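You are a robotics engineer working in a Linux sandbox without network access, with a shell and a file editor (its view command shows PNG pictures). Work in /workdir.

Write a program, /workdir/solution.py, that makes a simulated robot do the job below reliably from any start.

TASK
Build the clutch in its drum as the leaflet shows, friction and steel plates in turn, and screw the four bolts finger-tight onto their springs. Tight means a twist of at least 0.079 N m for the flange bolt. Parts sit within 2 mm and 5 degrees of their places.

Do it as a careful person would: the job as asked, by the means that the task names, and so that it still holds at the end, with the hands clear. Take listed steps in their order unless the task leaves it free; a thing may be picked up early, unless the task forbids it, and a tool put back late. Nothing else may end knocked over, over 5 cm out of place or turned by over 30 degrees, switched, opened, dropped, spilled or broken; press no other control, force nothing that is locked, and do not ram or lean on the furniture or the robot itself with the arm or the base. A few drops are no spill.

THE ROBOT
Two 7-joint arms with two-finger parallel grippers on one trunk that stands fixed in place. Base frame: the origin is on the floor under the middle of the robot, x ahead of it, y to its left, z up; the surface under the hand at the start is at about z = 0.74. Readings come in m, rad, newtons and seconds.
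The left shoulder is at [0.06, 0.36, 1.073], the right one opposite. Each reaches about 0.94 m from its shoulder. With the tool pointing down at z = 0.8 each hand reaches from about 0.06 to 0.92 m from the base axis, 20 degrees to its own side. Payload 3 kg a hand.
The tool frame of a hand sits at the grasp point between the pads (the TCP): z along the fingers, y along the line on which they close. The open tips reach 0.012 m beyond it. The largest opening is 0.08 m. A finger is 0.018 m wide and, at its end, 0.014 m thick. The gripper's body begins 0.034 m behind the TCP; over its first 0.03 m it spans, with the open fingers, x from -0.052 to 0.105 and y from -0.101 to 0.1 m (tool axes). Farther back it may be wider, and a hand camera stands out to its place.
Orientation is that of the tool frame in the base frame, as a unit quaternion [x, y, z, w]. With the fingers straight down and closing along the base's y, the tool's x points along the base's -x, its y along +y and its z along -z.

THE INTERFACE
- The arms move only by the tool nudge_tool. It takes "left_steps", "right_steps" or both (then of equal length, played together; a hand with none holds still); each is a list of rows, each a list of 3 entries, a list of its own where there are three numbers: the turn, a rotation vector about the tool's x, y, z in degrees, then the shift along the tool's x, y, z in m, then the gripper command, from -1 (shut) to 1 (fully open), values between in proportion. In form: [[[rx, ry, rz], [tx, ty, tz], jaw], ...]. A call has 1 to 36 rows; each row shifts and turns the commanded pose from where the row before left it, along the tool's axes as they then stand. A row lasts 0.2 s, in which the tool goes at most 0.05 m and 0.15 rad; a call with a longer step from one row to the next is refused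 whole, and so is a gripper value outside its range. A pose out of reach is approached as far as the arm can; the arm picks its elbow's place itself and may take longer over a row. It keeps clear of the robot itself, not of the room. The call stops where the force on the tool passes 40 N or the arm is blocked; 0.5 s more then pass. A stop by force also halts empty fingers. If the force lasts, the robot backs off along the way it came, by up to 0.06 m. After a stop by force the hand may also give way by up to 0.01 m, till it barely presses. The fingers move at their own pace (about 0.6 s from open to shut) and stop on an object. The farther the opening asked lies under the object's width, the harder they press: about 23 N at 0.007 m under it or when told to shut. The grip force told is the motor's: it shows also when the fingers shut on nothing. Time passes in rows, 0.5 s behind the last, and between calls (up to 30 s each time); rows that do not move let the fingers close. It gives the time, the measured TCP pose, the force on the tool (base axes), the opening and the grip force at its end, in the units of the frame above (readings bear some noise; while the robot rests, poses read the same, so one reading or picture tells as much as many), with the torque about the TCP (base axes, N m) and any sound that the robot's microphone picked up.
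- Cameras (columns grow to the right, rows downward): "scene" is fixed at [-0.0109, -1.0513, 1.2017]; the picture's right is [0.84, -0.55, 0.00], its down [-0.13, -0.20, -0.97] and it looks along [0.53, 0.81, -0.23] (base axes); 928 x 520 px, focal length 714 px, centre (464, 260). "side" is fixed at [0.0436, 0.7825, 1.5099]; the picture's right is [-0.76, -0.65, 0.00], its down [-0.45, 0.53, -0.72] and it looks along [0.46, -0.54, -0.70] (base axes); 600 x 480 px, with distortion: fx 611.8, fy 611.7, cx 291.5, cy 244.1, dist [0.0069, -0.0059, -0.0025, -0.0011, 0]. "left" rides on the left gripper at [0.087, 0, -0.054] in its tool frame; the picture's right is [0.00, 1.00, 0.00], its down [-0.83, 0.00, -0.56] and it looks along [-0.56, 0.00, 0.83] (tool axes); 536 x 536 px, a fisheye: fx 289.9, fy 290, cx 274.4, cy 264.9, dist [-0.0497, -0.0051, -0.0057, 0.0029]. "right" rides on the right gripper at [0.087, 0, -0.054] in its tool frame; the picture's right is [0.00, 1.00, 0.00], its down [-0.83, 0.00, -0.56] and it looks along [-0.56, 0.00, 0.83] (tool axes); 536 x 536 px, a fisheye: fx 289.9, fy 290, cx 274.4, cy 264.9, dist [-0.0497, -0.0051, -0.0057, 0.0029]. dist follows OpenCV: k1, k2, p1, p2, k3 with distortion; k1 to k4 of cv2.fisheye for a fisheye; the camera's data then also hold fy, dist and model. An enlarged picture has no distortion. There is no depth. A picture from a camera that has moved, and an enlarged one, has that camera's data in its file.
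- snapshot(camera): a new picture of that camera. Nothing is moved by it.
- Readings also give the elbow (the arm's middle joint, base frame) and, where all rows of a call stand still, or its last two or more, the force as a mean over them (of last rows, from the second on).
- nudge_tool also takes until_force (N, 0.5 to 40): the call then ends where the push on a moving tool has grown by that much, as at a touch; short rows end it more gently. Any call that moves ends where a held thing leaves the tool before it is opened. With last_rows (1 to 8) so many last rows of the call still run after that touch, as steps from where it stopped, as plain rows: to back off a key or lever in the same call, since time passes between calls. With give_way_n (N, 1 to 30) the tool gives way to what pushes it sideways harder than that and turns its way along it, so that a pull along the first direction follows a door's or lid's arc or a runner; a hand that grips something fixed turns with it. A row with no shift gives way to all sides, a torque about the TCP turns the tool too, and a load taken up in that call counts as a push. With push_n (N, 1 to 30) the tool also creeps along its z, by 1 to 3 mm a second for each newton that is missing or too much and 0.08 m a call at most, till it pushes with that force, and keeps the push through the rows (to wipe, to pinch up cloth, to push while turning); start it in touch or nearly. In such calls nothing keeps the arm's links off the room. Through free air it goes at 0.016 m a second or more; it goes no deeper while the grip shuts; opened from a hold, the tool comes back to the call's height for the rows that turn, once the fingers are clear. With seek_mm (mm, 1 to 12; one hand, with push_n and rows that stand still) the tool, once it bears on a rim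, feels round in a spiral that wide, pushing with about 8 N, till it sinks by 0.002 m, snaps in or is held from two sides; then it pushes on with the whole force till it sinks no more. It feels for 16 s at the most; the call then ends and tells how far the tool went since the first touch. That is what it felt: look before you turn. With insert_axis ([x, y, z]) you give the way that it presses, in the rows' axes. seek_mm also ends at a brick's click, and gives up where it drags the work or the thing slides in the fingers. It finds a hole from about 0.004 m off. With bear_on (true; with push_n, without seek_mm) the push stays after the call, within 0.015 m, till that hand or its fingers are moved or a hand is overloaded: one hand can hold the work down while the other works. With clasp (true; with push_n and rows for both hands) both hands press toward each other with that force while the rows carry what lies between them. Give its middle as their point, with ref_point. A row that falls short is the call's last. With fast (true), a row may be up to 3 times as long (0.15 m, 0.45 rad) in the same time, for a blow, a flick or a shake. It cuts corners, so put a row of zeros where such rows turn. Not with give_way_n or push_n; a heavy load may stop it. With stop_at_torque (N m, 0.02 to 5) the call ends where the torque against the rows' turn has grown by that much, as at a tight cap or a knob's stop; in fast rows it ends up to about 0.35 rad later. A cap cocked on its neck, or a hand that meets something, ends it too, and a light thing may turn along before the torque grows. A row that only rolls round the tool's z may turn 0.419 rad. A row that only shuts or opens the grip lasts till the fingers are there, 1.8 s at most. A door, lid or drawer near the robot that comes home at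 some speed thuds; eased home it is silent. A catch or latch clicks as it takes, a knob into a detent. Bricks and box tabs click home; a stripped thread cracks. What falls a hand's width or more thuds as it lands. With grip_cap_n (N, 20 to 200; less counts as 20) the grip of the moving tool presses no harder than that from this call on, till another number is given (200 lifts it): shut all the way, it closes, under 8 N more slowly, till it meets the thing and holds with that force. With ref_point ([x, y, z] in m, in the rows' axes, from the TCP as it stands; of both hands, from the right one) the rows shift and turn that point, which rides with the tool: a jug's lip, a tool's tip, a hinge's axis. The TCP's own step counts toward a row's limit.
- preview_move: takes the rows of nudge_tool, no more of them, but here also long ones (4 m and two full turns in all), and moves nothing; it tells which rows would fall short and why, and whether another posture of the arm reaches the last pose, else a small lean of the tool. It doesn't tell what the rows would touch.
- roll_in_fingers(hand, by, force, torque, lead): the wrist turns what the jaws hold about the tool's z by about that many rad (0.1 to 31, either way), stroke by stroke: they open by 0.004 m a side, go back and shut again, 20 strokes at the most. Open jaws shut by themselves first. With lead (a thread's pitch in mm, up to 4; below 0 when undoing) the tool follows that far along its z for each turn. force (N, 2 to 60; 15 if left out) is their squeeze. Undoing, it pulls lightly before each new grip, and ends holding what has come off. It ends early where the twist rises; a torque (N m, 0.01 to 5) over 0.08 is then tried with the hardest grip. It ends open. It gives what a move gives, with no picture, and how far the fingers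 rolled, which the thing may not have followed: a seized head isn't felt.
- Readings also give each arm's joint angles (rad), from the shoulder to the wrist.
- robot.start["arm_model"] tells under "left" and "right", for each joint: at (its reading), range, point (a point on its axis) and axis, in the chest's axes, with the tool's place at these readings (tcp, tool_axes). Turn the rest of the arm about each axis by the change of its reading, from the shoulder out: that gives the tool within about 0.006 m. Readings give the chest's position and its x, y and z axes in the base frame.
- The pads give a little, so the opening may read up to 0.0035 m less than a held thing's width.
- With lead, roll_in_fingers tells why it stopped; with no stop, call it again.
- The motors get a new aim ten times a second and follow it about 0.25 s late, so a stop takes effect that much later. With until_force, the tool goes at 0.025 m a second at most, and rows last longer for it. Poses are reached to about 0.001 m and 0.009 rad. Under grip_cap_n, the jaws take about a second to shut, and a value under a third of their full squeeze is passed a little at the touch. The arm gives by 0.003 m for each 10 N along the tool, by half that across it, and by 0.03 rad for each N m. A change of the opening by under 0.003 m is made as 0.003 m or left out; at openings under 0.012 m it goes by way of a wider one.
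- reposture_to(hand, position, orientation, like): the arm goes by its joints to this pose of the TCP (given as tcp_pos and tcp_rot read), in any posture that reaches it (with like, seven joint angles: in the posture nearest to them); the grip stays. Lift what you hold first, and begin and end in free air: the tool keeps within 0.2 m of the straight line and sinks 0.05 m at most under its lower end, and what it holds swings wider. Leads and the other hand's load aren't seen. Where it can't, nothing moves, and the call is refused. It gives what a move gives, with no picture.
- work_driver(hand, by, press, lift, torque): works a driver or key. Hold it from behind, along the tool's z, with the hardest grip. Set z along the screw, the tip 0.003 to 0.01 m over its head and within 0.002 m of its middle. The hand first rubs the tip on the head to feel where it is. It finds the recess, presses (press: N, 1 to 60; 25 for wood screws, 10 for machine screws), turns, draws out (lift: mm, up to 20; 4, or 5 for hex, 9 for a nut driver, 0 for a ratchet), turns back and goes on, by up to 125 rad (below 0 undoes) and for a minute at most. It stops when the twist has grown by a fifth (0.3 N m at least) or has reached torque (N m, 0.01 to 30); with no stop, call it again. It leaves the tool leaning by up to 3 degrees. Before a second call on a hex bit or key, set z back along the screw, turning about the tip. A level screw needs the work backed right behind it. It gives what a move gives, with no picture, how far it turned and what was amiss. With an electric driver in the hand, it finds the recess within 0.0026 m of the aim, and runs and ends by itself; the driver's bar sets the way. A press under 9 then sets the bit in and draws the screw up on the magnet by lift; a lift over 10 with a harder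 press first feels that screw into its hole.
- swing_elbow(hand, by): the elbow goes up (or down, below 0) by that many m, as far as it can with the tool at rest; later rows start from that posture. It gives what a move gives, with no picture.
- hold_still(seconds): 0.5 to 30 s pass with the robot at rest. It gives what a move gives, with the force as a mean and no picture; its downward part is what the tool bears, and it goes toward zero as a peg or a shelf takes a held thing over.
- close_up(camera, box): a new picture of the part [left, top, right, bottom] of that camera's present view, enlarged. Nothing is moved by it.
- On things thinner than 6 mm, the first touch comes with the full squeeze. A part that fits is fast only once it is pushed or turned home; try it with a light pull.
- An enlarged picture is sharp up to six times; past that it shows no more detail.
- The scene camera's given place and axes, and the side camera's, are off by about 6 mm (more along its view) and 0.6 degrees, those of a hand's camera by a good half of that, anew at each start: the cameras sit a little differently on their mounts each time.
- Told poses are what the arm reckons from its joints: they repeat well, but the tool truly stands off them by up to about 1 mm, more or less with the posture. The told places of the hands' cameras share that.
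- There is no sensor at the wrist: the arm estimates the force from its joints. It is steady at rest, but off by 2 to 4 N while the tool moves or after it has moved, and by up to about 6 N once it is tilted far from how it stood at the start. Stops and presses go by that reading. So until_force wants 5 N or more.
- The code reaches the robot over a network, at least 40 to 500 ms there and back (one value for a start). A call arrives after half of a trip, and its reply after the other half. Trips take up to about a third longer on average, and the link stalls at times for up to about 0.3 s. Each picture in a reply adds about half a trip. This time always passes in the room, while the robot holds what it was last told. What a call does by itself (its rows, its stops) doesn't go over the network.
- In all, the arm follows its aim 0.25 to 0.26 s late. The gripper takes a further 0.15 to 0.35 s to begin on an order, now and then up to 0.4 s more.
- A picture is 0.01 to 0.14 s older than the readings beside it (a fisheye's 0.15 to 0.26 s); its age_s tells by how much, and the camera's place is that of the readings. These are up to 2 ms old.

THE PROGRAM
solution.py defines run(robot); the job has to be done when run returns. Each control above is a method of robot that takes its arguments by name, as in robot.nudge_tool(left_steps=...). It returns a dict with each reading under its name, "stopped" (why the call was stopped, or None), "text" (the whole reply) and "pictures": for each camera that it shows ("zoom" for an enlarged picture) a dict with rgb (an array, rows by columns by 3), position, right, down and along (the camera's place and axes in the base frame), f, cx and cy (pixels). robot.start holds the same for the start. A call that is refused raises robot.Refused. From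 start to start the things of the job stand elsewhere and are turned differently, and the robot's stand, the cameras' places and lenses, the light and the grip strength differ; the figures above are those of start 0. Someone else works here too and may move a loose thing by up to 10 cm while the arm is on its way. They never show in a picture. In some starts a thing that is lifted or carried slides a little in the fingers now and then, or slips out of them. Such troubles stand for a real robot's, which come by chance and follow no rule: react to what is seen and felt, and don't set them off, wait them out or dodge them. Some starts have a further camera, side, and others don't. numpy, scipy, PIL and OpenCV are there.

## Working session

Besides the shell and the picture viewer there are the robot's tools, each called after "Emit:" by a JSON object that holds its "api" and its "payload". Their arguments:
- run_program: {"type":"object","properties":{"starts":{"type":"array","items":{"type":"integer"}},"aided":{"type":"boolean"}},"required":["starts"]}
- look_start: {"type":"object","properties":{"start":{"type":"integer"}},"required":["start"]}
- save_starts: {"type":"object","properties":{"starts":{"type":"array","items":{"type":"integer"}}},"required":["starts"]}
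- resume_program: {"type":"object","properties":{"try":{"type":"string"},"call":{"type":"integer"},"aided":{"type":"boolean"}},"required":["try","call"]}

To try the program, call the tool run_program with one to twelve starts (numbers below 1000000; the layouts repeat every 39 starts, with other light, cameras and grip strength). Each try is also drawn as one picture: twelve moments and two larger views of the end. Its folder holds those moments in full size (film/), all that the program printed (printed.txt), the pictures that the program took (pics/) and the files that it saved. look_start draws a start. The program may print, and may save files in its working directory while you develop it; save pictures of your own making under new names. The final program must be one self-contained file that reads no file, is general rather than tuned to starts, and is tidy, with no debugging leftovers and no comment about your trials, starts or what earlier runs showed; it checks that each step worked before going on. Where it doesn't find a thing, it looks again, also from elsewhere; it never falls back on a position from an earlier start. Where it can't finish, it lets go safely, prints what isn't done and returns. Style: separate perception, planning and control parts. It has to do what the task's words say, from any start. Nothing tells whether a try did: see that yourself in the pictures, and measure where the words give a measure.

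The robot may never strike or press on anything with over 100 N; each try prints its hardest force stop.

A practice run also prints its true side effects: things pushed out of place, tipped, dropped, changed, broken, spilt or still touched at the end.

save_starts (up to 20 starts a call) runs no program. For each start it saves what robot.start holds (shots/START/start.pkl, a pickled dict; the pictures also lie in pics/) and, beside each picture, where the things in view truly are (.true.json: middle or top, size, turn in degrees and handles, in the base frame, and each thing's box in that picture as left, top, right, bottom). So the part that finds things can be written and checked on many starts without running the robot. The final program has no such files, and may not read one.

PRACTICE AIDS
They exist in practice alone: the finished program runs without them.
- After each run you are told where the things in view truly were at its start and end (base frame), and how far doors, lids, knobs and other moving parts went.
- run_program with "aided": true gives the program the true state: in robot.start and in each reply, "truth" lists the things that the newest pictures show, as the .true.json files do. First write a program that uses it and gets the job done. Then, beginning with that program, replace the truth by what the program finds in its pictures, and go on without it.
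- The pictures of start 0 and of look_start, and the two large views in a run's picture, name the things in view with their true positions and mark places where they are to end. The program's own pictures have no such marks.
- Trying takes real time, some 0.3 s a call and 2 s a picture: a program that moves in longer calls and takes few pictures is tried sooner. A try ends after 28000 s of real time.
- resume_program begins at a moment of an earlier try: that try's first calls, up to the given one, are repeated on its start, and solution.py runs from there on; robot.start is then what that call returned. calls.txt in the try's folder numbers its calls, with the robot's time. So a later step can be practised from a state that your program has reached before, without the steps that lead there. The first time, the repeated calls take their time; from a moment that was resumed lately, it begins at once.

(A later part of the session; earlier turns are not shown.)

```bash
cd /workdir; cat src/a_geometry.py src/b_shapes.py src/c_vision.py
```

```text
"""Builds a multi-plate clutch in its drum and screws down its four spring bolts.

Parts of this file: geometry, shapes, perception, planning, control and the job itself.
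Lengths are in mm and angles in degrees, except in calls to the robot. A pose is a 4 x 4 matrix.
"""
import collections
import contextlib
import copy
import functools
import itertools
import re

import cv2
import numpy as np
from scipy.spatial import ConvexHull
from scipy.spatial.transform import Rotation

# ======================================================================================
# Geometry
# ======================================================================================

X, Y, Z = np.eye(3)
inverse = np.linalg.inv
length = np.linalg.norm


def unit(vectors):
    return vectors / (length(vectors, axis=-1, keepdims=True) + 1e-12)


def shift(vector):
    pose = np.eye(4)
    pose[:3, 3] = vector
    return pose


def turn(rotation_vector):
    pose = np.eye(4)
    pose[:3, :3] = cv2.Rodrigues(np.radians(np.asarray(rotation_vector, float)))[0]
    return pose


def rotation_of(pose):
    return Rotation.from_matrix(pose[:3, :3]).as_rotvec(degrees=True)


def place(pose):
    return pose[..., :3, 3]


def axis(pose):
    return pose[..., :3, 2]


def carry(pose, points):
    return np.asarray(points, float) @ pose[:3, :3].T + pose[:3, 3]


def bearing(vector):
    return np.degrees(np.arctan2(vector[..., 1], vector[..., 0]))


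def heading(pose):
    """The turn about z that is left of a pose when its lean is taken out."""
    return np.degrees(np.arctan2(pose[..., 1, 0] - pose[..., 0, 1], pose[..., 0, 0] + pose[..., 1, 1]))


def angle_between(a, b):
    return np.degrees(np.arctan2(length(np.cross(a, b)), np.dot(a, b)))


def lean(pose):
    return np.degrees(np.arccos(np.clip(pose[..., 2, 2], -1, 1)))


def swing(a, b):
    """The shortest turn that takes direction a to direction b."""
    return turn(unit(np.cross(a, b)) * angle_between(a, b))


def wrap(angle, period=360.0):
    return (angle + period / 2) % period - period / 2


def polar(radius, angle, height=0.0):
    radius, angle, height = np.broadcast_arrays(radius, np.radians(angle), height)
    return np.stack([radius * np.cos(angle), radius * np.sin(angle), height], axis=-1)


def span(first, last, step):
    """Numbers from first to last that lie at most `step` apart."""
    return np.linspace(first, last, int(np.ceil(abs(last - first) / step)) + 1)


def spread(reach, step):
    return np.arange(-(reach // step), reach // step + 1) * step


def grid(step, *reaches):
    return np.stack(np.meshgrid(*[spread(reach, step) for reach in reaches]), axis=-1).reshape(-1, len(reaches))


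def raised(pose, height):
    return shift(height * Z) @ pose


def at_height(pose, height):
    return raised(pose, height - pose[2, 3])


def spun(pose, period, step):
    """The pose turned about its own axis in steps, all through one period."""
    return [pose @ turn(angle * Z) for angle in np.arange(0, max(period, step), step)]


DOWN = turn(180 * Y)


# ======================================================================================
# Shapes: what the parts and the hand look like.
# Edges are rows of a point and its tangent; tubes are (x, y, inner r, outer r, foot, top).
# ======================================================================================

def line(a, b, count):
    a, b = np.asarray(a, float), np.asarray(b, float)
    along = ((np.arange(count) + 0.5) / count * 0.9 + 0.05)[:, None]
    return np.c_[a + (b - a) * along, np.tile(unit(b - a), (count, 1))]


def polyline(corners, count):
    return np.vstack([line(a, b, count) for a, b in zip(corners, corners[1:])])


def arc(radius, height, count, first=0.0, last=360.0, centre=(0, 0, 0)):
    angles = first + (last - first) * (np.arange(count) + 0.5) / count
    return np.c_[polar(radius, angles, height) + centre, polar(1.0, angles + 90)]


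def around(count, *edges, first=0.0):
    pairs = np.vstack(edges).reshape(-1, 3)
    return np.vstack([carry(turn((first + 360 * k / count) * Z), pairs) for k in range(count)]).reshape(-1, 6)


def mirrored(*edges):
    edges = np.vstack(edges)
    return np.vstack([edges, edges * [1, -1, 1, 1, -1, 1]])


def flanks(barrel, eye):
    """The two lines in which an upright cylinder shows against its background."""
    x, y, radius, foot, top = barrel
    to_eye = eye[:2] - (x, y)
    half = np.degrees(np.arccos(min(1.0, radius / (length(to_eye) + 1e-9))))
    rims = polar(radius, bearing(to_eye) + np.array([-half, half])) + (x, y, 0)
    return np.vstack([line(rim + foot * Z, rim + top * Z, int(np.clip(top - foot, 2, 10))) for rim in rims])


def hidden_by_tubes(tubes, points, eye, skin=0.3):
    sight = eye - points
    rise = np.where(abs(sight[:, 2]) < 1e-6, 1e-6, sight[:, 2])
    hidden = np.zeros(len(points), bool)
    for x, y, inner, outer, foot, top in tubes:
        enter, leave = np.sort(np.clip([(foot + skin - points[:, 2]) / rise, (top - skin - points[:, 2]) / rise], 0, 1), 0)
        start, way = points[:, :2] - (x, y), sight[:, :2]
        nearest = np.clip(-(start * way).sum(1) / ((way * way).sum(1) + 1e-9), enter, leave)
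        near, first, last = (length(start + way * t[:, None], axis=1) for t in (nearest, enter, leave))
        hidden |= (leave > enter) & (near < outer - skin) & (np.maximum(first, last) > inner + skin)
    return hidden


def hidden_by_boxes(boxes, points, eye):
    sight = eye - points + 1e-9
    hidden = np.zeros(len(points), bool)
    for low, high in boxes:
        a, b = (low - points) / sight, (high - points) / sight
        hidden |= np.minimum(a, b).max(1).clip(0, None) < np.maximum(a, b).min(1).clip(None, 1)
    return hidden


def tube_skin(x, y, inner, outer, foot, top, step=0.9):
    hoops = [(radius, height) for radius in span(inner, outer, step) for height in (foot, top)]
    hoops += [(outer, height) for height in span(foot, top, step)]
    return np.vstack([polar(radius, span(0, 360, 57 * step / (radius + 0.1)), height)
                      for radius, height in hoops]) + (x, y, 0)


def box_skin(low, high, step=0.9):
    sides = [span(a, b, step) for a, b in zip(low, high)]
    faces = [np.meshgrid(*[side[[0, -1]] if side is flat else side for side in sides]) for flat in sides]
    return np.vstack([np.stack(face, axis=-1).reshape(-1, 3) for face in faces])


class Shape:
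    """A rigid thing, with z as its axis and z = 0 at its foot. It looks alike every `period` degrees.

    Its tubes hide what lies behind them, its barrels show as two flanks, and its skin is what a hand can hit.
    Its edges show within `blur` of their places.
    """

    blur = 0.6

    def __init__(self, name, period, edges, tubes=(), barrels=(), bumps=(), resting_leans=()):
        self.name, self.period, self.resting_leans = name, period, resting_leans
        self.tubes, self.barrels = tubes, barrels
        self.fixed_edges = np.vstack(edges)
        self.skin = np.vstack([tube_skin(*tube) for tube in tubes] + list(bumps))
        self.hull = self.skin[ConvexHull(self.skin).vertices]
        self.radius, self.height = length(self.hull[:, :2], axis=1).max(), self.hull[:, 2].max()
        self.small = self.radius < 20

    def edges(self, eye):
        """The edges that can be seen from the eye, which is given in the part's own frame."""
        edges = np.vstack([self.fixed_edges] + [flanks(barrel, eye) for barrel in self.barrels])
        return edges[~hidden_by_tubes(self.tubes, edges[:, :3], eye)]


class Coil(Shape):
    """A spring. It is known by the outline of its blue patch, as its turns give too many like edges."""

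    blur = 0.9

    def __init__(self, name, radius, wire, height):
        rims = [arc(radius, level, 40) for level in (1.4 * wire, height - 1.4 * wire)]
        super().__init__(name, 0, rims, [(0, 0, radius - wire, radius + wire, 0, height)],
                         [(0, 0, radius + 0.85 * wire, 2 * wire, height - 2 * wire)], resting_leans=(90,))
        self.wire = wire

    def edges(self, eye):
        points, tangents = self.fixed_edges[:, :3], self.fixed_edges[:, 3:]
        sight, outward = eye - points, unit(points * (1, 1, 0))
        endward = np.sign(points[:, 2:] - self.height / 2) * Z
        across = unit(np.cross(tangents, sight))
        across *= np.sign((across * (outward + endward)).sum(1, keepdims=True))
        on_outline = ((sight * outward).sum(1) > 0) != ((sight * endward).sum(1) > 0)
        return np.vstack([np.c_[points + self.wire * across, tangents][on_outline], flanks(self.barrels[0], eye)])


class Helix(Shape):
    """The wire of a spring, as it shows from close by. It has risen to the heights after so many turns."""

    def __init__(self, name, radius, wire, turns, heights):
        angles = span(0, 360 * turns[-1], 13)
        core = polar(radius, angles, np.interp(angles / 360, turns, heights))
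        super().__init__(name, 360, [np.c_[core, unit(np.gradient(core, axis=0))]], bumps=[core])
        self.wire = wire

    def edges(self, eye):
        core, tangents = self.fixed_edges[:, :3], self.fixed_edges[:, 3:]
        across = self.wire * unit(np.cross(tangents, eye - core))
        edges = np.vstack([np.c_[core + side * across, tangents] for side in (1, -1)])
        apart = length(core - eye, axis=1) ** 2 - (unit(edges[:, :3] - eye) @ (core - eye).T) ** 2
        return edges[apart.min(1) > (0.95 * self.wire) ** 2]


POSTS = polar(27.0, 45 + 90 * np.arange(4))
BASE_HALF, BASE_TOP, DRUM_FLOOR, HUB_TOP, DRUM_TOP = 84.0, 8.0, 34.0, 59.4, 65.3

DRUM = Shape("drum", 90, [
    around(8, mirrored(
        polyline([polar(63.07, 22.5, DRUM_TOP), (62.3, 8.76, DRUM_TOP), (57.84, 8.76, DRUM_TOP),
                  polar(58.47, 22.5, DRUM_TOP)], 4),
        line((62.6, 6.76, DRUM_FLOOR), (62.6, 6.76, 61.5), 6),
        line((56.02, 6.76, DRUM_FLOOR), (56.02, 6.76, 61.5), 6),
        line((56.02, 6.76, 61.5), polar(56.4, 22.5, 61.5), 3))),
    around(4, line((7.0, -7.0, 46.4), (7.0, 7.0, 46.4), 4), line((5.05, -5.05, 49.4), (5.05, 5.05, 49.4), 4),
           line((BASE_HALF, -BASE_HALF, BASE_TOP), (BASE_HALF, BASE_HALF, BASE_TOP), 20))],
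    [(0, 0, 57, 61, 8, 64), (0, 0, 0, 70, 8, 24), (0, 0, 0, 61, 8, 33), (0, 0, 0, 7, 8, 47)],
    bumps=[tube_skin(0, 0, 57, 63, 8, DRUM_TOP), tube_skin(0, 0, 69, 72, 8, 24),
           box_skin((-BASE_HALF, -BASE_HALF, 0), (BASE_HALF, BASE_HALF, BASE_TOP))]
    + [tube_skin(x, y, 0, 6.2, 8, 12.8) for x in (-72.8, 72.8) for y in (-72.8, 72.8)])

HUB = Shape("hub", 90, [
    arc(53.8, 4.4, 60), arc(34.83, 26.3, 48), arc(13.06, 24.0, 20), arc(4.25, 24.0, 12),
    around(12, arc(39.9, 26.3, 2, -6, 6)),
    around(12, line((42.7, -5, 23), (42.7, 5, 23), 2), line((42.7, -5, 4.4), (42.7, 5, 4.4), 2),
           line((40.74, -2.6, 26.3), (40.74, 2.6, 26.3), 1),
           mirrored(line((42.7, 5, 4.4), (42.7, 5, 23), 3), line((42.7, 5, 23), (40.74, 2.6, 26.3), 1)), first=15),
    around(4, arc(3.69, 47.1, 12, centre=POSTS[0]), arc(2.87, 46.3, 12, centre=POSTS[0]))],
    [(0, 0, 0, 53.8, 0, 4.4), (0, 0, 34.83, 39.9, 0, 26.3), (0, 0, 4, 13.76, 0, 24)]
    + [(x, y, 4, 5.2, 0, 47.1) for x, y, _ in POSTS],
    [(0, 0, 13.76, 4, 24)] + [(x, y, 5.2, 20, 47) for x, y, _ in POSTS])

FRICTION = Shape("friction plate", 45, [
    around(24, arc(44.54, 3, 2, -5.5, 5.5), arc(54.2, 3, 2, -5.5, 5.5),
           mirrored(line(polar(44.54, 6.63, 3), polar(54.2, 6.63, 3), 2))),
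    around(8, line((61.7, -6.06, 2.8), (61.7, 6.06, 2.8), 7), mirrored(line((55, 6.06, 2.8), (61.7, 6.06, 2.8), 5)))],
    [(0, 0, 44.3, 54.3, 0, 3)],
    bumps=[carry(way, box_skin((54, -6, 0), (61.7, 6, 3))) for way in spun(np.eye(4), 360, 45)])

STEEL = Shape("steel plate", 30, [
    arc(54, 2, 84),
    around(12, arc(43.63, 2, 4, 9, 21), line((40.75, -4.66, 2), (40.75, 4.66, 2), 4),
           mirrored(line((40.75, 4.66, 2), (43.35, 4.66, 2), 2)))],
    [(0, 0, 43.6, 54, 0, 2)])

COVER = Shape("pressure plate", 90, [
    arc(54, 9.5, 60), arc(54, 0, 60), around(4, arc(5.54, 9.5, 16, centre=POSTS[0])),
    arc(10.65, 22.4, 24), arc(4.49, 22.4, 16)],
    [(0, 0, 0, 54, 0, 9.5), (0, 0, 0, 11.43, 0, 22.4)], [(0, 0, 11.43, 9.5, 22.4)])

PIN = Shape("lifter pin", 0, [arc(8.98, 9.1, 40), arc(8.98, 7, 20), arc(3, 25.9, 20), arc(3.35, 0, 10)],
            [(0, 0, 0, 3.97, 0, 24), (0, 0, 0, 9, 7, 9.1), (0, 0, 0, 3, 0, 26)],
            [(0, 0, 3.97, 9.1, 24), (0, 0, 3.97, 1, 7)], resting_leans=(52, 108))

BOLT = Shape("bolt", 60, [
    arc(9.48, 19.85, 36), arc(9.4, 18.1, 36), arc(2.9, 0.8, 10),
    around(6, line((6, -3.46, 27.85), (6, 3.46, 27.85), 5), line((6, 3.46, 20), (6, 3.46, 27.8), 3))],
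    [(0, 0, 0, 2.95, 0, 20), (0, 0, 0, 9.5, 18.1, 19.85), (0, 0, 0, 6.2, 18.1, 27.85)], [(0, 0, 2.95, 1, 18)],
    resting_leans=(70, 112))

SPRING = Coil("spring", 7.22, 1.0, 26.0)
SPRING_WIRE = Helix("spring wire", 7.1, 1.1, (0, 0.85, 6.15, 7), (1.1, 1.55, 24.45, 24.9))

ORDER = [HUB] + 3 * [FRICTION, STEEL] + [FRICTION, PIN, COVER] + 4 * [SPRING] + 4 * [BOLT]

RIM = Shape("rim of a large part", 0, [arc(54, 0, 60)], bumps=[tube_skin(0, 0, 53, 54, -1, 0)])

BOARD_TOP, RAIL_TOP = 8.0, 16.0
RAILS = Shape("rails", 180, [around(2, mirrored(
    line((0, 24, 0), (56, 24, 0), 14), line((0, 32, 0), (56, 32, 0), 14), line((56, 24, 0), (56, 32, 0), 3)))],
    bumps=[box_skin((-56, y - 4, -8), (56, y + 4, 0)) for y in (-28, 28)])

PEGS = ([(x, y, 3.0, 6.7, BOARD_TOP, 28.0) for x, y in ((-40, -45), (-40, 0), (-40, 45), (0, -45))]
        + [(x, y, 0.0, 4.7, BOARD_TOP, 15.3) for x, y in ((40, -45), (40, 0), (40, 45), (0, 45))]
        + [(0, 0, 4.4, 6.9, BOARD_TOP, 17.0)])
PEGBOARD = Shape("pegboard", 360, [
    around(2, polyline([(57.5, -67.5, BOARD_TOP), (57.5, 67.5, BOARD_TOP), (-57.5, 67.5, BOARD_TOP)], 16)),
    *[arc(radius, top, 8, centre=(x, y, 0)) for x, y, *radii, _, top in PEGS for radius in radii if radius]],
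    PEGS, bumps=[box_skin((-57.5, -67.5, 0), (57.5, 67.5, BOARD_TOP))])

LEAFLET = Shape("leaflet", 360, [mirrored(polyline([(0, 110, 3), (0, 210, 3), (20, 210, 37.6)], 25))],
                bumps=[carry(shift(3 * Z) @ turn(30 * Y), box_skin((0, -210, 0), (3, 210, 300))),
                       box_skin((150, -210, 263), (260, 210, 264)), box_skin((0, -210, 2), (200, 210, 3), 4)])

FINGER_LINES = np.array([
    [8.78, -14.22, 9.23, 8.86, -14.24, -5.36], [8.83, -9.32, 10.0, 8.9, -9.3, -5.1],
    [8.81, -14.9, -4.63, 10.29, -24.35, -21.08], [10.37, -25.09, -21.32, 10.37, -25.12, -29.98],
    [9.15, -7.9, -5.82, -7.31, -7.91, -5.76], [9.01, -7.42, -5.12, 10.22, -16.73, -21.16],
    [10.39, -11.46, -23.15, 10.33, -11.4, -30.48], [7.52, -11.95, 10.98, 6.71, -3.02, 11.28],
    [-9.05, -6.48, -5.22, -8.85, -1.49, -5.19], [8.97, -6.01, -5.44, 8.92, -1.01, -5.39],
    [10.83, -14.08, -22.78, 9.58, -11.59, -22.49]])
TIP = 12.2
CAMERA_MOUNT = shift((86.7, 0, -53.8)) @ turn(-34.215 * Y) @ turn(90 * Z)


HAND_SKIN = np.vstack([box_skin(low, high, step) for low, high, step in [
    ((-25, -104, -60), (25, 104, -32), 5.5), ((-35, -107, -112), (35, 104, -60), 9), ((-55, -16, -88), (-26, 16, -44), 5.5),
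< truncated lines 348-402 >
....0):
        """Points round the thing, `margin` away from it."""
        corners = carry(self.pose, self.shape.hull)
        return corners + margin * unit(corners - self.middle)


class View:
    """An enlarged picture together with the pose and opening of the hand that took it."""

    def __init__(self, picture, tool, mount, gap, table_colour):
        self.rgb = picture["rgb"]
        self.image = cv2.GaussianBlur(self.rgb.astype(np.float32), (0, 0), 0.8)
        self.focal, self.centre = picture["f"], np.array([picture["cx"], picture["cy"]]) - 0.5
        self.size = np.array(self.image.shape[1::-1])
        self.tool, self.camera, self.gap = tool, tool @ mount, gap
        self.table_colour, self.distances, self.blue_view = table_colour, None, None

    def chroma(self):
        """How much redder and how much bluer than the table each pixel is, as log ratios to green."""
        logs = np.log((cv2.GaussianBlur(self.image, (0, 0), 0.8) + 6) / (self.table_colour + 6))
        return logs[..., 0] - logs[..., 1], logs[..., 2] - logs[..., 1]

    def colours(self):
        red, blue = self.chroma()
        yellow = (red > 0.12) & (blue < -0.1 - 1.7 * red)
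        wood, paint = (red > 0.27) & (blue < -0.1 - 0.7 * red) & ~yellow, (red > 0.75) & (blue > -0.55)
        return {"blue": (blue > 0.15) & (blue - red > 0.25), "yellow": yellow, "red": paint, "wood": wood,
                "brown": (red > 0.45) & (blue < -0.45) & ~yellow, "metal": (red - blue > 0.2) & ~wood & ~paint}

    def showing(self, shape, point):
        """The view in which that shape is fitted: for a spring, the filled patches of its blue."""
        if shape is not SPRING:
            return self
        if self.blue_view is None:
            patches = filled(self.chroma()[1] > 0.11, 2 * self.scale(point))
            self.blue_view = copy.copy(self)
            self.blue_view.image = cv2.GaussianBlur(np.float32(np.dstack([100 * patches] * 3)), (0, 0), 1.5)
            self.blue_view.distances, self.blue_view.blue_view = None, self.blue_view
        return self.blue_view

    def project(self, points):
        seen = (points - place(self.camera)) @ self.camera[:3, :3]
        return seen[..., :2] / np.maximum(seen[..., 2:], 1.0) * self.focal + self.centre

    def point_at(self, pixels, level):
        """Where the lines of sight through the pixels meet that level."""
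        rays = ((pixels - self.centre) / self.focal) @ self.camera[:3, :2].T + axis(self.camera)
        return place(self.camera) + rays * (level - self.camera[2, 3]) / rays[..., 2:]

    def scale(self, point):
        """Pixels to the mm at that point."""
        return self.focal / max(20.0, (point - place(self.camera)) @ axis(self.camera))

    def scale_at(self, level):
        return self.scale(self.point_at(self.size / 2, level))

    def within(self, pixels, border=3):
        return ((pixels > border) & (pixels < self.size - 1 - border)).all(-1)

    def normals(self, points, tangents):
        along = unit(self.project(points + 0.1 * tangents) - self.project(points))
        return np.c_[-along[:, 1], along[:, 0]]

    def clear(self, points, others=()):
        """Which points neither the hand nor one of the other things hides."""
        to_tool = inverse(self.tool)
        hidden = hidden_by_boxes(hand_boxes(self.gap), carry(to_tool, points), place(to_tool @ self.camera))
        for other in others:
            back = inverse(other.pose)
            hidden |= hidden_by_tubes(other.shape.tubes, carry(back, points), place(back @ self.camera))
        return ~hidden

    def edges_of(self, shape, pose, others=()):
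        edges = shape.edges(place(inverse(pose) @ self.camera))
        points, tangents = carry(pose, edges[:, :3]), edges[:, 3:] @ pose[:3, :3].T
        clear = self.clear(points, others)
        return points[clear], tangents[clear]

    def edge_distances(self):
        """For each edge direction, every pixel's distance to the nearest edge of about that direction."""
        if self.distances is None:
            fine = broad = np.zeros((2, 1, 1), np.float32)
            for channel in cv2.split(self.image):
                smooth = cv2.GaussianBlur(np.sqrt(channel + 4), (0, 0), 1.0)
                slopes = np.stack([cv2.Sobel(smooth, cv2.CV_32F, *order, scale=100) for order in ((1, 0), (0, 1))])
                stronger = (slopes * slopes).sum(0) > (fine * fine).sum(0)
                fine = np.where(stronger, slopes, fine)
                broad = np.where(stronger, [cv2.GaussianBlur(slope, (0, 0), 3.0) for slope in slopes], broad)
            grain, (dx, dy) = max(4.0, np.percentile(length(fine - broad, axis=0), 35)), fine
            found = cv2.Canny(dx.astype(np.int16), dy.astype(np.int16), 2.5 * grain, 4 * grain, L2gradient=True) > 0
            found &= length(fine, axis=0) - length(broad, axis=0) > 1.6 * grain
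            direction = np.degrees(np.arctan2(dy, dx))
            self.distances = np.stack([
                cv2.distanceTransform(np.uint8(~(found & (abs(wrap(direction - 180 * k / DIRECTIONS, 180)) < 18))),
                                      cv2.DIST_L2, 3).clip(0, 255).round().astype(np.uint8) for k in range(DIRECTIONS)])
        return self.distances

    def likeness(self, points, tangents, offsets, tolerance):
        """For each offset, the sum over the shifted edge points of how near to a like edge they lie (0 to 1)."""
        normals = self.normals(points, tangents)
        bins = np.round(np.arctan2(normals[:, 1], normals[:, 0]) / np.pi * DIRECTIONS).astype(int) % DIRECTIONS
        start = ((points - place(self.camera)) @ self.camera[:3, :3]).astype(np.float32)
        moves = (offsets @ self.camera[:3, :3]).astype(np.float32)
        zoom = np.float32(self.focal) / np.maximum(moves[:, None, 2] + start[:, 2], 1)
        columns, rows = (((moves[:, None, k] + start[:, k]) * zoom + np.float32(self.centre[k] + 0.5)).astype(np.int32)
                         for k in (0, 1))
        inside = (columns > 0) & (columns < self.size[0]) & (rows > 0) & (rows < self.size[1])
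        distance = self.edge_distances().ravel()[((bins * self.size[1] + rows) * self.size[0] + columns) * inside]
        worth = np.clip(1 - np.arange(256, dtype=np.float32) / tolerance, 0, 1)
        return (worth[distance] * inside).sum(1)

    def edge_offsets(self, points, tangents, reach):
        """Along each edge point's normal: the offset to the picture's edge, the normal, and whether there is one."""
        pixels, normals = self.project(points), self.normals(points, tangents)
        steps = np.arange(-np.ceil(reach) - 1, np.ceil(reach) + 1.01, 0.5)
        profile = 0
        for aside in (-1.5, 0, 1.5):
            at = (pixels + aside * normals[:, ::-1] * (1, -1))[:, None] + normals[:, None] * steps[:, None]
            profile += cv2.remap(self.image, at.astype(np.float32), None, cv2.INTER_CUBIC,
                                 borderMode=cv2.BORDER_REPLICATE) / 3
        slope = length(profile[:, 2:] - profile[:, :-2], axis=2)
        before, here, after, steps = slope[:, :-2], slope[:, 1:-1], slope[:, 2:], steps[2:-2]
        merit = ((here >= after) & (here > before)) * here / (here + 12) * np.exp(-(steps / reach) ** 2)
        best = np.arange(len(points)), merit.argmax(1)
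        bend = np.minimum(before[best] - 2 * here[best] + after[best], -1e-6)
        offsets = steps[best[1]] + 0.25 * (before[best] - after[best]) / bend
        found = (merit[best] > 0) & (here[best] > 2.0) & self.within(pixels)
        return np.where(found, offsets, 0.0), normals, found


def pull_of_edges(view, points, tangents, frame, reach):
    """Normal equations for the small move (shift, turn) of `frame` that brings the points onto the edges."""
    if len(points) == 0:
        return np.zeros((6, 6)), np.zeros(6)
    offsets, normals, found = view.edge_offsets(points, tangents, reach)
    pixels = view.project(points)
    ways = [np.tile(way, (len(points), 1)) for way in frame[:3, :3].T]
    ways += [np.radians(np.cross(way, points - place(frame))) for way in ways]
    slopes = np.stack([((view.project(points + 0.01 * way) - pixels) * normals).sum(1) / 0.01 for way in ways], 1)
    weights = found / (1 + (offsets / (0.3 * reach)) ** 2) ** 2 / (0.5 * reach) ** 2
    return slopes.T @ (slopes * weights[:, None]), slopes.T @ (weights * offsets)


def settle_pose(start, slack, pulls, reaches):
    """Gauss-Newton steps from a pose that is trusted to within slack (three shifts, three turns)."""
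    pose, trust = start, np.diag(1 / np.square(np.asarray(slack, float)))
    for reach in reaches:
        strayed = inverse(start) @ pose
        matrix, vector = trust.copy(), -trust @ np.r_[place(strayed), rotation_of(strayed)]
        for more_matrix, more_vector in pulls(pose, reach):
            matrix, vector = matrix + more_matrix, vector + more_vector
        step = np.linalg.solve(matrix, vector)
        pose = pose @ shift(step[:3]) @ turn(step[3:])
    return pose


def support_of(shape, pose, views, others=()):
    borne, total = 0.0, 0
    for view in views:
        points, tangents = view.edges_of(shape, pose, others)
        shown = view.within(view.project(points))
        tolerance = max(3.0, shape.blur * view.scale(place(pose)))
        borne += view.likeness(points[shown], tangents[shown], np.zeros((1, 3)), tolerance)[0]
        total += max(shown.sum(), len(points) / 2, 12)
    return borne / total


def best_of(things):
    return max(things, key=lambda thing: thing.support, default=None)


def refine(shape, pose, views, slack, others=(), reach=1.5):
    """The thing whose edges best fit the views, from a pose that is good to about `reach`."""
    def pulls(at, share):
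        return [pull_of_edges(view, *view.edges_of(shape, at, others), at, max(2.0, share * reach * view.scale(place(at))))
                for view in views]

    pose = settle_pose(pose, slack, pulls, (1.2, 1, 0.8, 0.6, 0.5, 0.35, 0.25, 0.2, 0.2))
    return Thing(shape, pose, support_of(shape, pose, views, others))


def locate(shape, guesses, offsets, step, views, slack, others=(), tries=4):
    """The best fit among the guessed poses, each shifted by all the offsets, which lie `step` apart."""
    views, merits = [view.showing(shape, place(guesses[0])) for view in views], []
    for guess in guesses:
        borne, total = 0.0, 12
        for view in views:
            points, tangents = view.edges_of(shape, guess, others)
            some = np.random.default_rng(0).permutation(len(points))[:120]
            tolerance = max(3.0, 1.5 * step * view.scale(place(guess)))
            borne, total = borne + view.likeness(points[some], tangents[some], offsets, tolerance), total + len(some)
        merits.append(borne / total)
    merits, fits = np.array(merits), []
    for _ in range(tries):
        which, where = np.unravel_index(merits.argmax(), merits.shape)
        merits[which, length(offsets - offsets[where], axis=1) < 2.1 * step] = -1
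        fits.append(refine(shape, shift(offsets[where]) @ guesses[which], views, slack, others, step))
    return best_of(fits)


def polished(thing, views, slack, others=()):
    """A fit that has been jolted a few times, so that it does not stay caught on edges next to the right ones."""
    shape = thing.shape
    views, sizes = [view.showing(shape, thing.middle) for view in views], np.repeat((1, 57 / shape.radius), 3)
    for jolt in np.random.default_rng(0).normal(size=(10, 6)) * np.minimum(sizes, slack):
        jolted = thing.pose @ shift(jolt[:3]) @ turn(jolt[3:])
        thing = best_of([thing, refine(shape, jolted, views, slack, others, 1.5 if shape.small else 3)])
    return thing


def find_mount(views):
    """Where the camera sits on the hand, from views of the fingers that were made with the nominal mount."""
    def fingers(view, error):
        edges, frame = finger_edges(view.gap), view.tool @ error
        return carry(frame, edges[:, :3]), edges[:, 3:] @ frame[:3, :3].T

    def merit(error, offsets, tolerance):
        return sum(view.likeness(*fingers(view, error), offsets @ view.tool[:3, :3].T, tolerance) for view in views)

    def pulls(error, reach):
        return [pull_of_edges(view, *fingers(view, error), view.tool @ error, reach) for view in views]

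    offsets = grid(1.0, 9, 9, 9) * (1, 1, 2) @ CAMERA_MOUNT[:3, :3].T
    merits, fits = merit(np.eye(4), offsets, 10.0), []
    for _ in range(4):
        best = offsets[merits.argmax()]
        merits[length(offsets - best, axis=1) < 2.5] = -1
        fits.append(settle_pose(shift(best), (5, 5, 5, 0.5, 0.5, 0.5), pulls, (10, 8, 6, 5, 4, 3, 3, 2, 2, 2)))
    error = max(fits, key=lambda fit: merit(fit, np.zeros((1, 3)), 3.0)[0])
    shown = sum(view.within(view.project(fingers(view, error)[0])).sum() for view in views)
    return inverse(error) @ CAMERA_MOUNT, merit(error, np.zeros((1, 3)), 3.0)[0] / max(shown, 1)


def find_twist(thing, views):
    """By how much the camera is turned about the upright, from how a large thing seems to shift between two views."""
    first, second = (locate(thing.shape, [thing.pose], grid(1.5, 5, 5, 6), 1.5, [view], (5, 5, 5, 5, 5, 5)) for view in views)
    base = place(views[1].camera) - place(views[0].camera)
    twist = np.degrees(np.cross(base, second.middle - first.middle)[2] / (base @ base))
    return twist if min(first.support, second.support) > 0.45 and abs(twist) < 2 else 0.0


def overhead(tiles, low, high, level, scale=2.2):
    """Joins views from one place into a view straight down on the rectangle from corner low to corner high."""
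    eye = place(tiles[0].camera)
    camera = shift(eye) @ DOWN @ turn(-90 * Z)
    size = tuple(int(side) for side in scale * np.subtract(high, low)[::-1])
    focal, centre = scale * (eye[2] - level), scale * (high - eye[:2])[::-1]
    rays = inverse([[focal, 0, centre[0] - 0.5], [0, focal, centre[1] - 0.5], [0, 0, 1]])
    total = 0
    for tile in tiles:
        lens = np.array([[tile.focal, 0, tile.centre[0]], [0, tile.focal, tile.centre[1]], [0, 0, 1]])
        weight = np.outer(np.hanning(tile.size[1]), np.hanning(tile.size[0])).astype(np.float32)[..., None] ** 2
        total += cv2.warpPerspective(np.dstack([tile.rgb * weight, weight]),
                                     lens @ tile.camera[:3, :3].T @ camera[:3, :3] @ rays, size,
                                     flags=cv2.INTER_LINEAR | cv2.WARP_INVERSE_MAP)
    picture = {"rgb": total[..., :3] / (total[..., 3:] + 1e-20), "f": focal, "cx": centre[0], "cy": centre[1]}
    return View(picture, tiles[0].tool, inverse(tiles[0].tool) @ camera, tiles[0].gap, tiles[0].table_colour)


def table_colour_in(view):
    """The table is the bluer half of a survey view."""
    pixels = view.image[::4, ::4].reshape(-1, 3)
    blueness = (pixels[:, 2] + 6) / (pixels[:, 0] + 6)
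    return np.median(pixels[blueness > np.median(blueness)], axis=0)
```

```bash
cd /workdir; tail -n 22 src/b_shapes.py; head -n 42 src/c_vision.py; cat src/d_scene.py
```

```text
HAND_SKIN = np.vstack([box_skin(low, high, step) for low, high, step in [
    ((-25, -104, -60), (25, 104, -32), 5.5), ((-35, -107, -112), (35, 104, -60), 9), ((-55, -16, -88), (-26, 16, -44), 5.5),
    ((-48, -104, -160), (48, 92, -108), 12), ((-55, -55, -270), (55, 55, -160), 20)]]
    + [carry(CAMERA_MOUNT, box_skin((-16, -16, -34), (16, 16, 0), 5.5))])


def finger_edges(gap):
    return mirrored(*[line(ends[:3] - gap / 2 * Y, ends[3:] - gap / 2 * Y, 8) for ends in FINGER_LINES])


def hand_boxes(gap):
    """The fingers and the palm as boxes (low corner, high corner) in the tool frame."""
    half = gap / 2
    finger = [((-9, half, -5), (9, half + 14.3, TIP)), ((-10, half + 2, -13), (10, half + 20, -5)),
              ((-10.6, half + 6, -34), (10.6, half + 25.2, -13))]
    boxes = [np.sort(np.array(box) * (1, side, 1), axis=0) for box in finger for side in (1, -1)]
    return boxes + [np.array([(-32, -101, -100), (32, 101, -34)], float)]


@functools.cache
def finger_skin(gap):
    return np.vstack([box_skin(*box, 2.5 if box[1, 2] > 0 else 4.0) for box in hand_boxes(gap)[:-1]])


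# ======================================================================================
# Perception: fitting shapes to the edges in enlarged pictures of the hand cameras
# ======================================================================================

DIRECTIONS = 12


def disc(radius):
    size = 2 * max(1, round(radius)) + 1
    return cv2.getStructuringElement(cv2.MORPH_ELLIPSE, (size, size))


def contours(mask):
    return cv2.findContours(mask, cv2.RETR_EXTERNAL, cv2.CHAIN_APPROX_SIMPLE)[0]


def filled(mask, closing):
    """The mask without specks, narrow gaps and holes."""
    mask = cv2.morphologyEx(cv2.morphologyEx(np.uint8(mask), cv2.MORPH_OPEN, disc(1)), cv2.MORPH_CLOSE, disc(closing))
    return cv2.drawContours(mask, contours(mask), -1, 1, -1)


class Thing:
    """A shape at a pose. Support is the share of its edges that the pictures bore out; seat is its place in the drum."""

    def __init__(self, shape, pose, support=0.0, seat=None):
        self.shape, self.pose, self.support, self.seat = shape, pose, support, seat

    @property
    def middle(self):
        return carry(self.pose, self.shape.height / 2 * Z)

    def outline(self, margin=0.0):
        """Points round the thing, `margin` away from it."""
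        corners = carry(self.pose, self.shape.hull)
        return corners + margin * unit(corners - self.middle)


class View:
    """An enlarged picture together with the pose and opening of the hand that took it."""


# ======================================================================================
# Perception: what lies where on the table
# ======================================================================================

LEVEL_SLACK = (10, 10, 1.5, 0.3, 0.3, 10)
FREE_SLACK = (5, 5, 5, 8, 8, 8)


def neighbours(things, point):
    """The things that may hide something at that point."""
    return [thing for thing in things if thing.shape.tubes and length(thing.middle - point) < thing.shape.radius + 45]


def blobs(mask, closing, opening, least_area):
    """The convex outlines of the large patches in a mask."""
    mask = cv2.morphologyEx(filled(mask, closing), cv2.MORPH_OPEN, disc(opening))
    return [hull[:, 0] for hull in map(cv2.convexHull, contours(mask)) if cv2.contourArea(hull) > least_area]


def peaks(merit, least, spacing, most):
    merit, found = merit.astype(np.float32), []
    while len(found) < most and merit.max() > least:
        found.append(np.array(cv2.minMaxLoc(merit)[3]))
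        cv2.circle(merit, found[-1].tolist(), round(spacing), 0, -1)
    return found


def silhouettes(view, things, margin):
    mask = np.zeros(view.size[::-1], np.uint8)
    for thing in things:
        skin = thing.shape.skin
        skin = skin[skin[:, 2] > BOARD_TOP] if thing.shape in (DRUM, PEGBOARD) else skin
        pixels = view.project(carry(thing.pose, skin))
        mask[tuple(pixels[view.within(pixels, 0)].round().astype(int).T[::-1])] = 1
    return cv2.dilate(mask, disc(margin)) > 0


def attitudes(shape, leans, step):
    """Turns that stand a shape upright or lean it by the given angles, all the way round."""
    upright = spun(np.eye(4), shape.period, 12 if shape.small else 4)
    return upright + [way @ turn(angle * Y) @ turn(shape.period / 2 * Z)
                      for angle in leans for way in spun(np.eye(4), 360, step)]


def centred(shape, attitude, middle):
    return shift(middle) @ attitude @ shift(-shape.height / 2 * Z)


def find_drum(views, level):
    found = []
    for view in views:
        scale = view.scale_at(level)
        for hull in blobs(cv2.dilate(filled(view.colours["red"], 1), disc(20 * scale)), 1, 1, (160 * scale) ** 2):
            middle, _, angle = cv2.minAreaRect(np.float32(view.point_at(hull, level + BASE_TOP)[:, :2]))
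            guesses = [shift((*middle, level)) @ turn((wrap(angle, 90) + more) * Z) for more in spread(4, 2)]
            found.append(locate(DRUM, guesses, grid(2, 14, 14, 0), 2, [view], (10, 10, 10, 0.001, 0.001, 5), tries=2))
    return best_of(found)


def find_leaflet(views, drum):
    guesses = [shift(place(drum.pose) + 150 * X) @ turn(angle * Z) for angle in spread(6, 1)]
    return locate(LEAFLET, guesses, grid(3, 66, 180, 0), 3, views, (10, 10, 0.1, 0.1, 0.1, 2), [drum])


def find_boards(views, level):
    """The outlines of all wooden boards, and the pegboard if it is among them."""
    outlines, pegboards = [], []
    for view in views:
        scale = view.scale_at(level)
        for hull in blobs(view.colours["wood"], 1, 7 * scale, (50 * scale) ** 2):
            outlines.append(view.point_at(hull, level + BOARD_TOP))
            middle, sides, angle = cv2.minAreaRect(np.float32(outlines[-1][:, :2]))
            if 95 < min(sides) and max(sides) < 160:
                guesses = spun(shift((*middle, level)) @ turn(angle * Z), 360, 90)
                pegboards.append(locate(PEGBOARD, guesses, grid(1.5, 9, 9, 0), 1.5, [view], LEVEL_SLACK))
    return outlines, sorted(pegboards, key=lambda board: board.support)[-1:]


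def find_rails(views, middle, level, others):
    guesses = spun(shift((*middle[:2], level + RAIL_TOP)), 180, 3)
    return locate(RAILS, guesses, grid(1.5, 9, 9, 0), 1.5, views, LEVEL_SLACK, others)


def share_of_colour(view, colour, points):
    pixels = view.project(points)
    pixels = pixels[view.within(pixels)].round().astype(int)
    return view.colours[colour][pixels[:, 1], pixels[:, 0]].sum() / max(len(pixels), 1)


def is_lined(ring, view, others=()):
    """Whether the face of a ring shows the brown lining of a friction plate."""
    face = carry(ring, polar(49, np.arange(0, 360, 2.3), 2))
    return share_of_colour(view, "brown", face[view.clear(face, others)]) > 0.4


def find_large_parts(views, shapes, rims, offsets, spacing):
    """All large parts have a rim of the same size: rims are looked for first, then what is inside each."""
    merits = np.array([sum(view.likeness(*view.edges_of(RIM, rim), offsets, 3 * view.scale(place(rim))) for view in views) for rim in rims])
    which, merits, fits, found = merits.argmax(0), merits.max(0) / len(RIM.fixed_edges) / len(views), [], []
    while merits.max() > 0.4 and len(fits) < 60:
        at = merits.argmax()
        merits[length(offsets - offsets[at], axis=1) < spacing] = 0
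        fits.append(refine(RIM, shift(offsets[at]) @ rims[which[at]], views, (5, 5, 5, 2 * len(views), 2 * len(views), 1), reach=2))
    fits.sort(key=lambda fit: fit.support)
    while fits and fits[-1].support > 0.25 and len(found) < 8:
        rim = fits.pop().pose
        fits = [fit for fit in fits if length(place(fit.pose - rim)) + 54 * length(axis(fit.pose - rim)) > 8]
        shifts = grid(2, 2, 2, 6 * (len(views) == 1)) @ np.array([X, Y, 2.5 * unit(place(views[0].camera) - place(rim))])
        parts = [locate(shape, spun(rim @ shift(-shape.tubes[0][5] * Z), shape.period, 4), shifts, 2, views, FREE_SLACK, tries=3)
                 for shape in shapes if (shape is FRICTION) == is_lined(rim, views[0])]
        found += sorted(parts, key=lambda part: part.support)[-1:]
    return [thing for thing in found if thing.support > 0.35]


def find_level_parts(view, shapes, level):
    """Large parts that lie level, anywhere in a view from above."""
    corners = view.point_at(np.array([(0, 0), view.size]), level)
    rims = [shift(corners.mean(0) + height * Z) for height in (4, 18)]
    return find_large_parts([view], shapes, rims, grid(2.5, *(abs(corners[1] - corners[0])[:2] / 2 - 30), 0), 25)


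def find_leaning_parts(views, shapes, spot):
    """Large parts in any attitude, round a spot that the views show from close by."""
    ways = [turn(way) for way in grid(8, 72, 72, 0) if length(way) < 74]
    return find_large_parts(views, shapes, shift(spot) @ ways, grid(3, 48, 48, 12) * (1, 1, 3), 7)


def find_strays(view, level, known):
    """Spots on the table where something large lies that is not among the known things."""
    scale, table = view.scale_at(level), np.zeros(view.size[::-1], np.uint8)
    cv2.fillPoly(table, blobs(~view.colours["metal"], 1, 10 * scale, (200 * scale) ** 2), 1)
    strange = cv2.morphologyEx(table & (view.colours["metal"] | view.colours["brown"]), cv2.MORPH_OPEN, disc(2 * scale))
    density = cv2.GaussianBlur(np.float32(strange & ~silhouettes(view, known, 5 * scale)), (0, 0), 40 * scale)
    return [view.point_at(pixel, level + 35) for pixel in peaks(density, 0.05, 110 * scale, 3)]


def find_small_parts(view, shapes, ground, known):
    """Springs and bolts are looked for at patches of their colours, pins and bolts at unexplained corners."""
    def fit(shape, pixel):
        guesses = []
        for attitude in attitudes(shape, shape.resting_leans, 30):
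            rise = shape.height / 2 * attitude[2, 2] - carry(attitude, shape.hull)[:, 2].min()
            floor = ground.height_at(view.point_at(pixel, ground.level + rise))
            guesses.append(centred(shape, attitude, view.point_at(pixel, floor + rise)))
        return locate(shape, guesses, grid(1.3, 9, 9, 0), 1.3, [view], (3, 3, 3, 4, 4, 8),
                      neighbours(known, place(guesses[0])), tries=3)

    def plausible(thing):
        core = carry(thing.pose, thing.shape.skin[::10])
        wooden, yellow = (share_of_colour(view, colour, core) for colour in ("wood", "yellow"))
        coloured = {SPRING: True, PIN: wooden + yellow < 0.4, BOLT: yellow > 0.03}[thing.shape]
        return coloured and thing.support > 0.28 and view.within(view.project(thing.outline(8))).all()

    scale, found = view.scale_at(ground.level), []
    for shape, colour in ((SPRING, "blue"), (BOLT, "yellow")):
        if shape in shapes:
            free = ~silhouettes(view, [thing for thing in known if thing.shape in (shape, LEAFLET)], 3 * scale)
            density = cv2.GaussianBlur(np.float32(view.colours[colour] & free), (0, 0), 6 * scale)
            found += [fit(shape, pixel) for pixel in peaks(density, 0.1, 19 * scale, 6)]
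    corners = np.sqrt(cv2.cornerMinEigenVal(np.sqrt(view.image.mean(2) + 4), round(4 * scale)).clip(0))
    density = cv2.GaussianBlur(corners * ~silhouettes(view, known + found, 5 * scale), (0, 0), 5 * scale)
    for pixel in peaks(density, 1.8 * np.median(corners), 20 * scale, 4):
        found += [fit(shape, pixel) for shape in (PIN, BOLT) if shape in shapes]
    return [thing for thing in found if plausible(thing)]


def find_again(thing, views, others):
    """A thing at about the pose in which it was last seen, if one of the views shows it there."""
    fits = [locate(thing.shape, [thing.pose], grid(1, 4, 4, 0), 1, [view], (2, 2, 0.5, 1, 1, 2), neighbours(others, thing.middle), tries=2)
            for view in views if view.within(view.project(thing.outline())).all()]
    return best_of(fit for fit in fits if fit.support > 0.35)


def recognise(thing, views, others):
    """A thing's exact pose from close views: about as it was thought to lie, or else in any attitude."""
    def better(fit, ways, middle, offsets, step):
        if fit.support > (0.7 if shape.small else 0.55):
            return fit
        rough = locate(shape, [centred(shape, way, middle) for way in ways], offsets, step, views, FREE_SLACK, others, tries=6)
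        fine = locate(shape, spun(rough.pose, shape.period, 4), grid(1, 1, 1, 1), 1, views, FREE_SLACK, others)
        return best_of([fit, fine])

    shape = thing.shape
    near = grid(1.5, 8, 8, 9) if shape.small else grid(2, 6, 6, 8)
    best = locate(shape, spun(thing.pose, shape.period, 12 if shape.small else 3), near, 1.5, views, FREE_SLACK, others)
    for slant in range(18, 91 if shape is SPRING else 181, 36) if shape.small else ():
        ways = [spin for way in attitudes(shape, (slant, slant + 18), 18) for spin in spun(way, shape.period, 20)]
        best = better(best, ways, thing.middle, grid(1.8, 11, 11, 15), 1.8)
    ways = [shift(-place(best.pose)) @ best.pose @ turn(way) for way in grid(6, 12, 12, 0)]
    step = 1 if shape.small else 2.5
    return polished(better(best, ways, best.middle, step * grid(1, 4, 4, 6), step), views, FREE_SLACK, others)


def recognise_held(shape, hold, view):
    """A thing between the fingers, where it may have slid along the pads or turned on them."""
    shape, step, tries = (SPRING_WIRE, 0.6, 10) if shape is SPRING else (shape, 1.0, 4)
    rolls = (0, -5, 5) if shape in (FRICTION, STEEL) else (0,)
    guesses = [view.tool @ turn((roll, pitch, 0)) @ spin for roll in rolls for pitch in spread(9, 3)
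               for spin in spun(hold, shape.period * shape.small, 12 if shape is BOLT else 30)]
    fit = locate(shape, guesses, grid(step, 5, 1.3, 8) @ view.tool[:3, :3].T, step, [view], FREE_SLACK, tries=tries)
    sight = unit(fit.middle - place(view.camera))
    fits = [refine(shape, shift(depth * sight) @ fit.pose, [view], FREE_SLACK, reach=0.6) for depth in spread(3, 1.5)]
    return polished(best_of([fit] + fits), [view], FREE_SLACK)


def find_offset(thing, view, others):
    """How far across the line of sight a thing lies from where it was thought to; None if it has gone."""
    if view.clear(carry(thing.pose, thing.shape.skin[::10]), others).mean() < 0.7:
        return np.eye(4)
    sight = unit(thing.middle - place(view.camera))
    seen = locate(thing.shape, [thing.pose], carry(swing(Z, sight), grid(1, 3, 3, 0)), 1, [view], (2, 2, 2, 0.3, 0.3, 2), others, tries=2)
    return shift(np.cross(sight, np.cross(seen.middle - thing.middle, sight))) if seen.support > 0.45 else None


def find_clutch(scene, view, held):
    """The frame in which the seats lie, as seen over a held part. The hub has some play in the drum, which is kept track of."""
    drum = locate(DRUM, [scene.drum.pose], grid(1, 2, 2, 1), 1, [view], (1, 1, 1, 0.001, 0.001, 0.5), scene.built + [held], tries=1)
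    if drum.support < 0.4 or length(drum.middle - scene.drum.middle) > 3:
        drum = scene.drum
    if held.shape in (HUB, FRICTION):
        return drum.pose
    hub, *others = scene.built
    if held.shape is not BOLT:
        seen = refine(HUB, drum.pose @ hub.seat, [view], (0.5, 0.5, 0.001, 0.001, 0.001, 1), others + [drum, held], reach=1)
        hub.seat = inverse(drum.pose) @ seen.pose if seen.support > 0.5 else hub.seat
    return drum.pose @ shift(place(hub.seat) * (1, 1, 0)) @ turn(wrap(heading(hub.seat), HUB.period) * Z)


def find_in_drum(part, views, others):
    """A part in its place, or hanging above it, level or with one side down; None if it is not there."""
    shape = part.shape
    fits = [locate(shape, spun(part.pose, shape.period * shape.small, 12), grid(1, 2, 2, 16) + 14 * Z, 1, views, FREE_SLACK, others)]
    if shape in PLATE_PITCH and fits[0].support < 0.7:
        cocked = [raised(part.pose, 54 * np.radians(slant)) @ way @ turn(slant * Y) @ inverse(way)
                  for slant in (3, 6, 9, 12, 15) for way in spun(np.eye(4), 360, 15)]
        fits += [locate(shape, cocked, grid(1.5, 2, 2, 3), 1.5, views, FREE_SLACK, others),
                 locate(shape, spun(part.pose, shape.period, 3), grid(1.5, 5, 5, 14) + 17 * Z, 1.5, views, FREE_SLACK, others)]
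    found = polished(best_of(fits), views, FREE_SLACK, others)
    if shape in PLATE_PITCH:
        return found if found.support > 0.33 and is_lined(found.pose, views[0], others) == (shape is FRICTION) else None
    return found if found.support > 0.4 else None


class Relief:
    """The height of whatever stands on the table, in cells of 1 mm."""

    CORNER, CELLS = np.array([100, -800]), (1200, 1800)
    MARGINS = (0, 1, 2, 3, 5, 8)

    def __init__(self, level, boards, things):
        self.level, heights = level, np.full(self.CELLS, level, np.float32)
        for board in boards:
            cv2.fillConvexPoly(heights, np.int32((board[:, :2] - self.CORNER)[:, ::-1]), level + BOARD_TOP)
        for thing in things:
            skin = carry(thing.pose, thing.shape.skin)
            np.maximum.at(heights.ravel(), self.cells(skin), skin[:, 2].astype(np.float32))
        self.layers = [(cv2.dilate(heights, disc(margin)) if margin else heights).ravel() for margin in self.MARGINS]

    def cells(self, points):
        cells = (points[..., :2] - self.CORNER).astype(int)
        return np.ravel_multi_index((cells[..., 0], cells[..., 1]), self.CELLS, mode="clip")

    def height_at(self, point):
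        return np.percentile(self.layers[0][self.cells(point + grid(2, 6, 6, 0))], 35)

    def depth(self, points, layer=-1):
        """How far the points have to rise to be clear of everything, by one of the margins."""
        return (self.layers[layer][self.cells(points)] - points[..., 2]).max(-1)

    def clearance(self, points):
        """The widest of the margins that the points keep to all sides; -1 if they hit something."""
        cells, heights = self.cells(points), points[:, 2]
        for margin, layer in zip(self.MARGINS[::-1], self.layers[::-1]):
            near = layer[cells] > heights
            if not near.any():
                return margin
            cells, heights = cells[near], heights[near]
        return -1


class Scene:
    """What is known of the table: its fixtures, the loose parts, and the parts that are built in."""

    def __init__(self):
        self.level, self.drum, self.leaflet = 740.0, None, None
        self.boards, self.pegboards, self.rails, self.loose, self.built = [], [], [], [], []

    def things(self, but=None):
        things = [self.drum, self.leaflet] + self.pegboards + self.rails + self.built + self.loose
        return [thing for thing in things if thing and thing is not but]

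    def next_shape(self):
        return next(iter(ORDER[len(self.built):]), None)

    def missing(self):
        return collections.Counter(ORDER) - collections.Counter(thing.shape for thing in self.built + self.loose)

    def lacks(self, small):
        return [shape for shape in self.missing() if shape.small == small]

    def on_drum(self, point, margin=0.0):
        return length((point - self.drum.middle)[:2]) < 50 + margin

    def relief(self, but=None):
        return Relief(self.level, self.boards, self.things(but))
```

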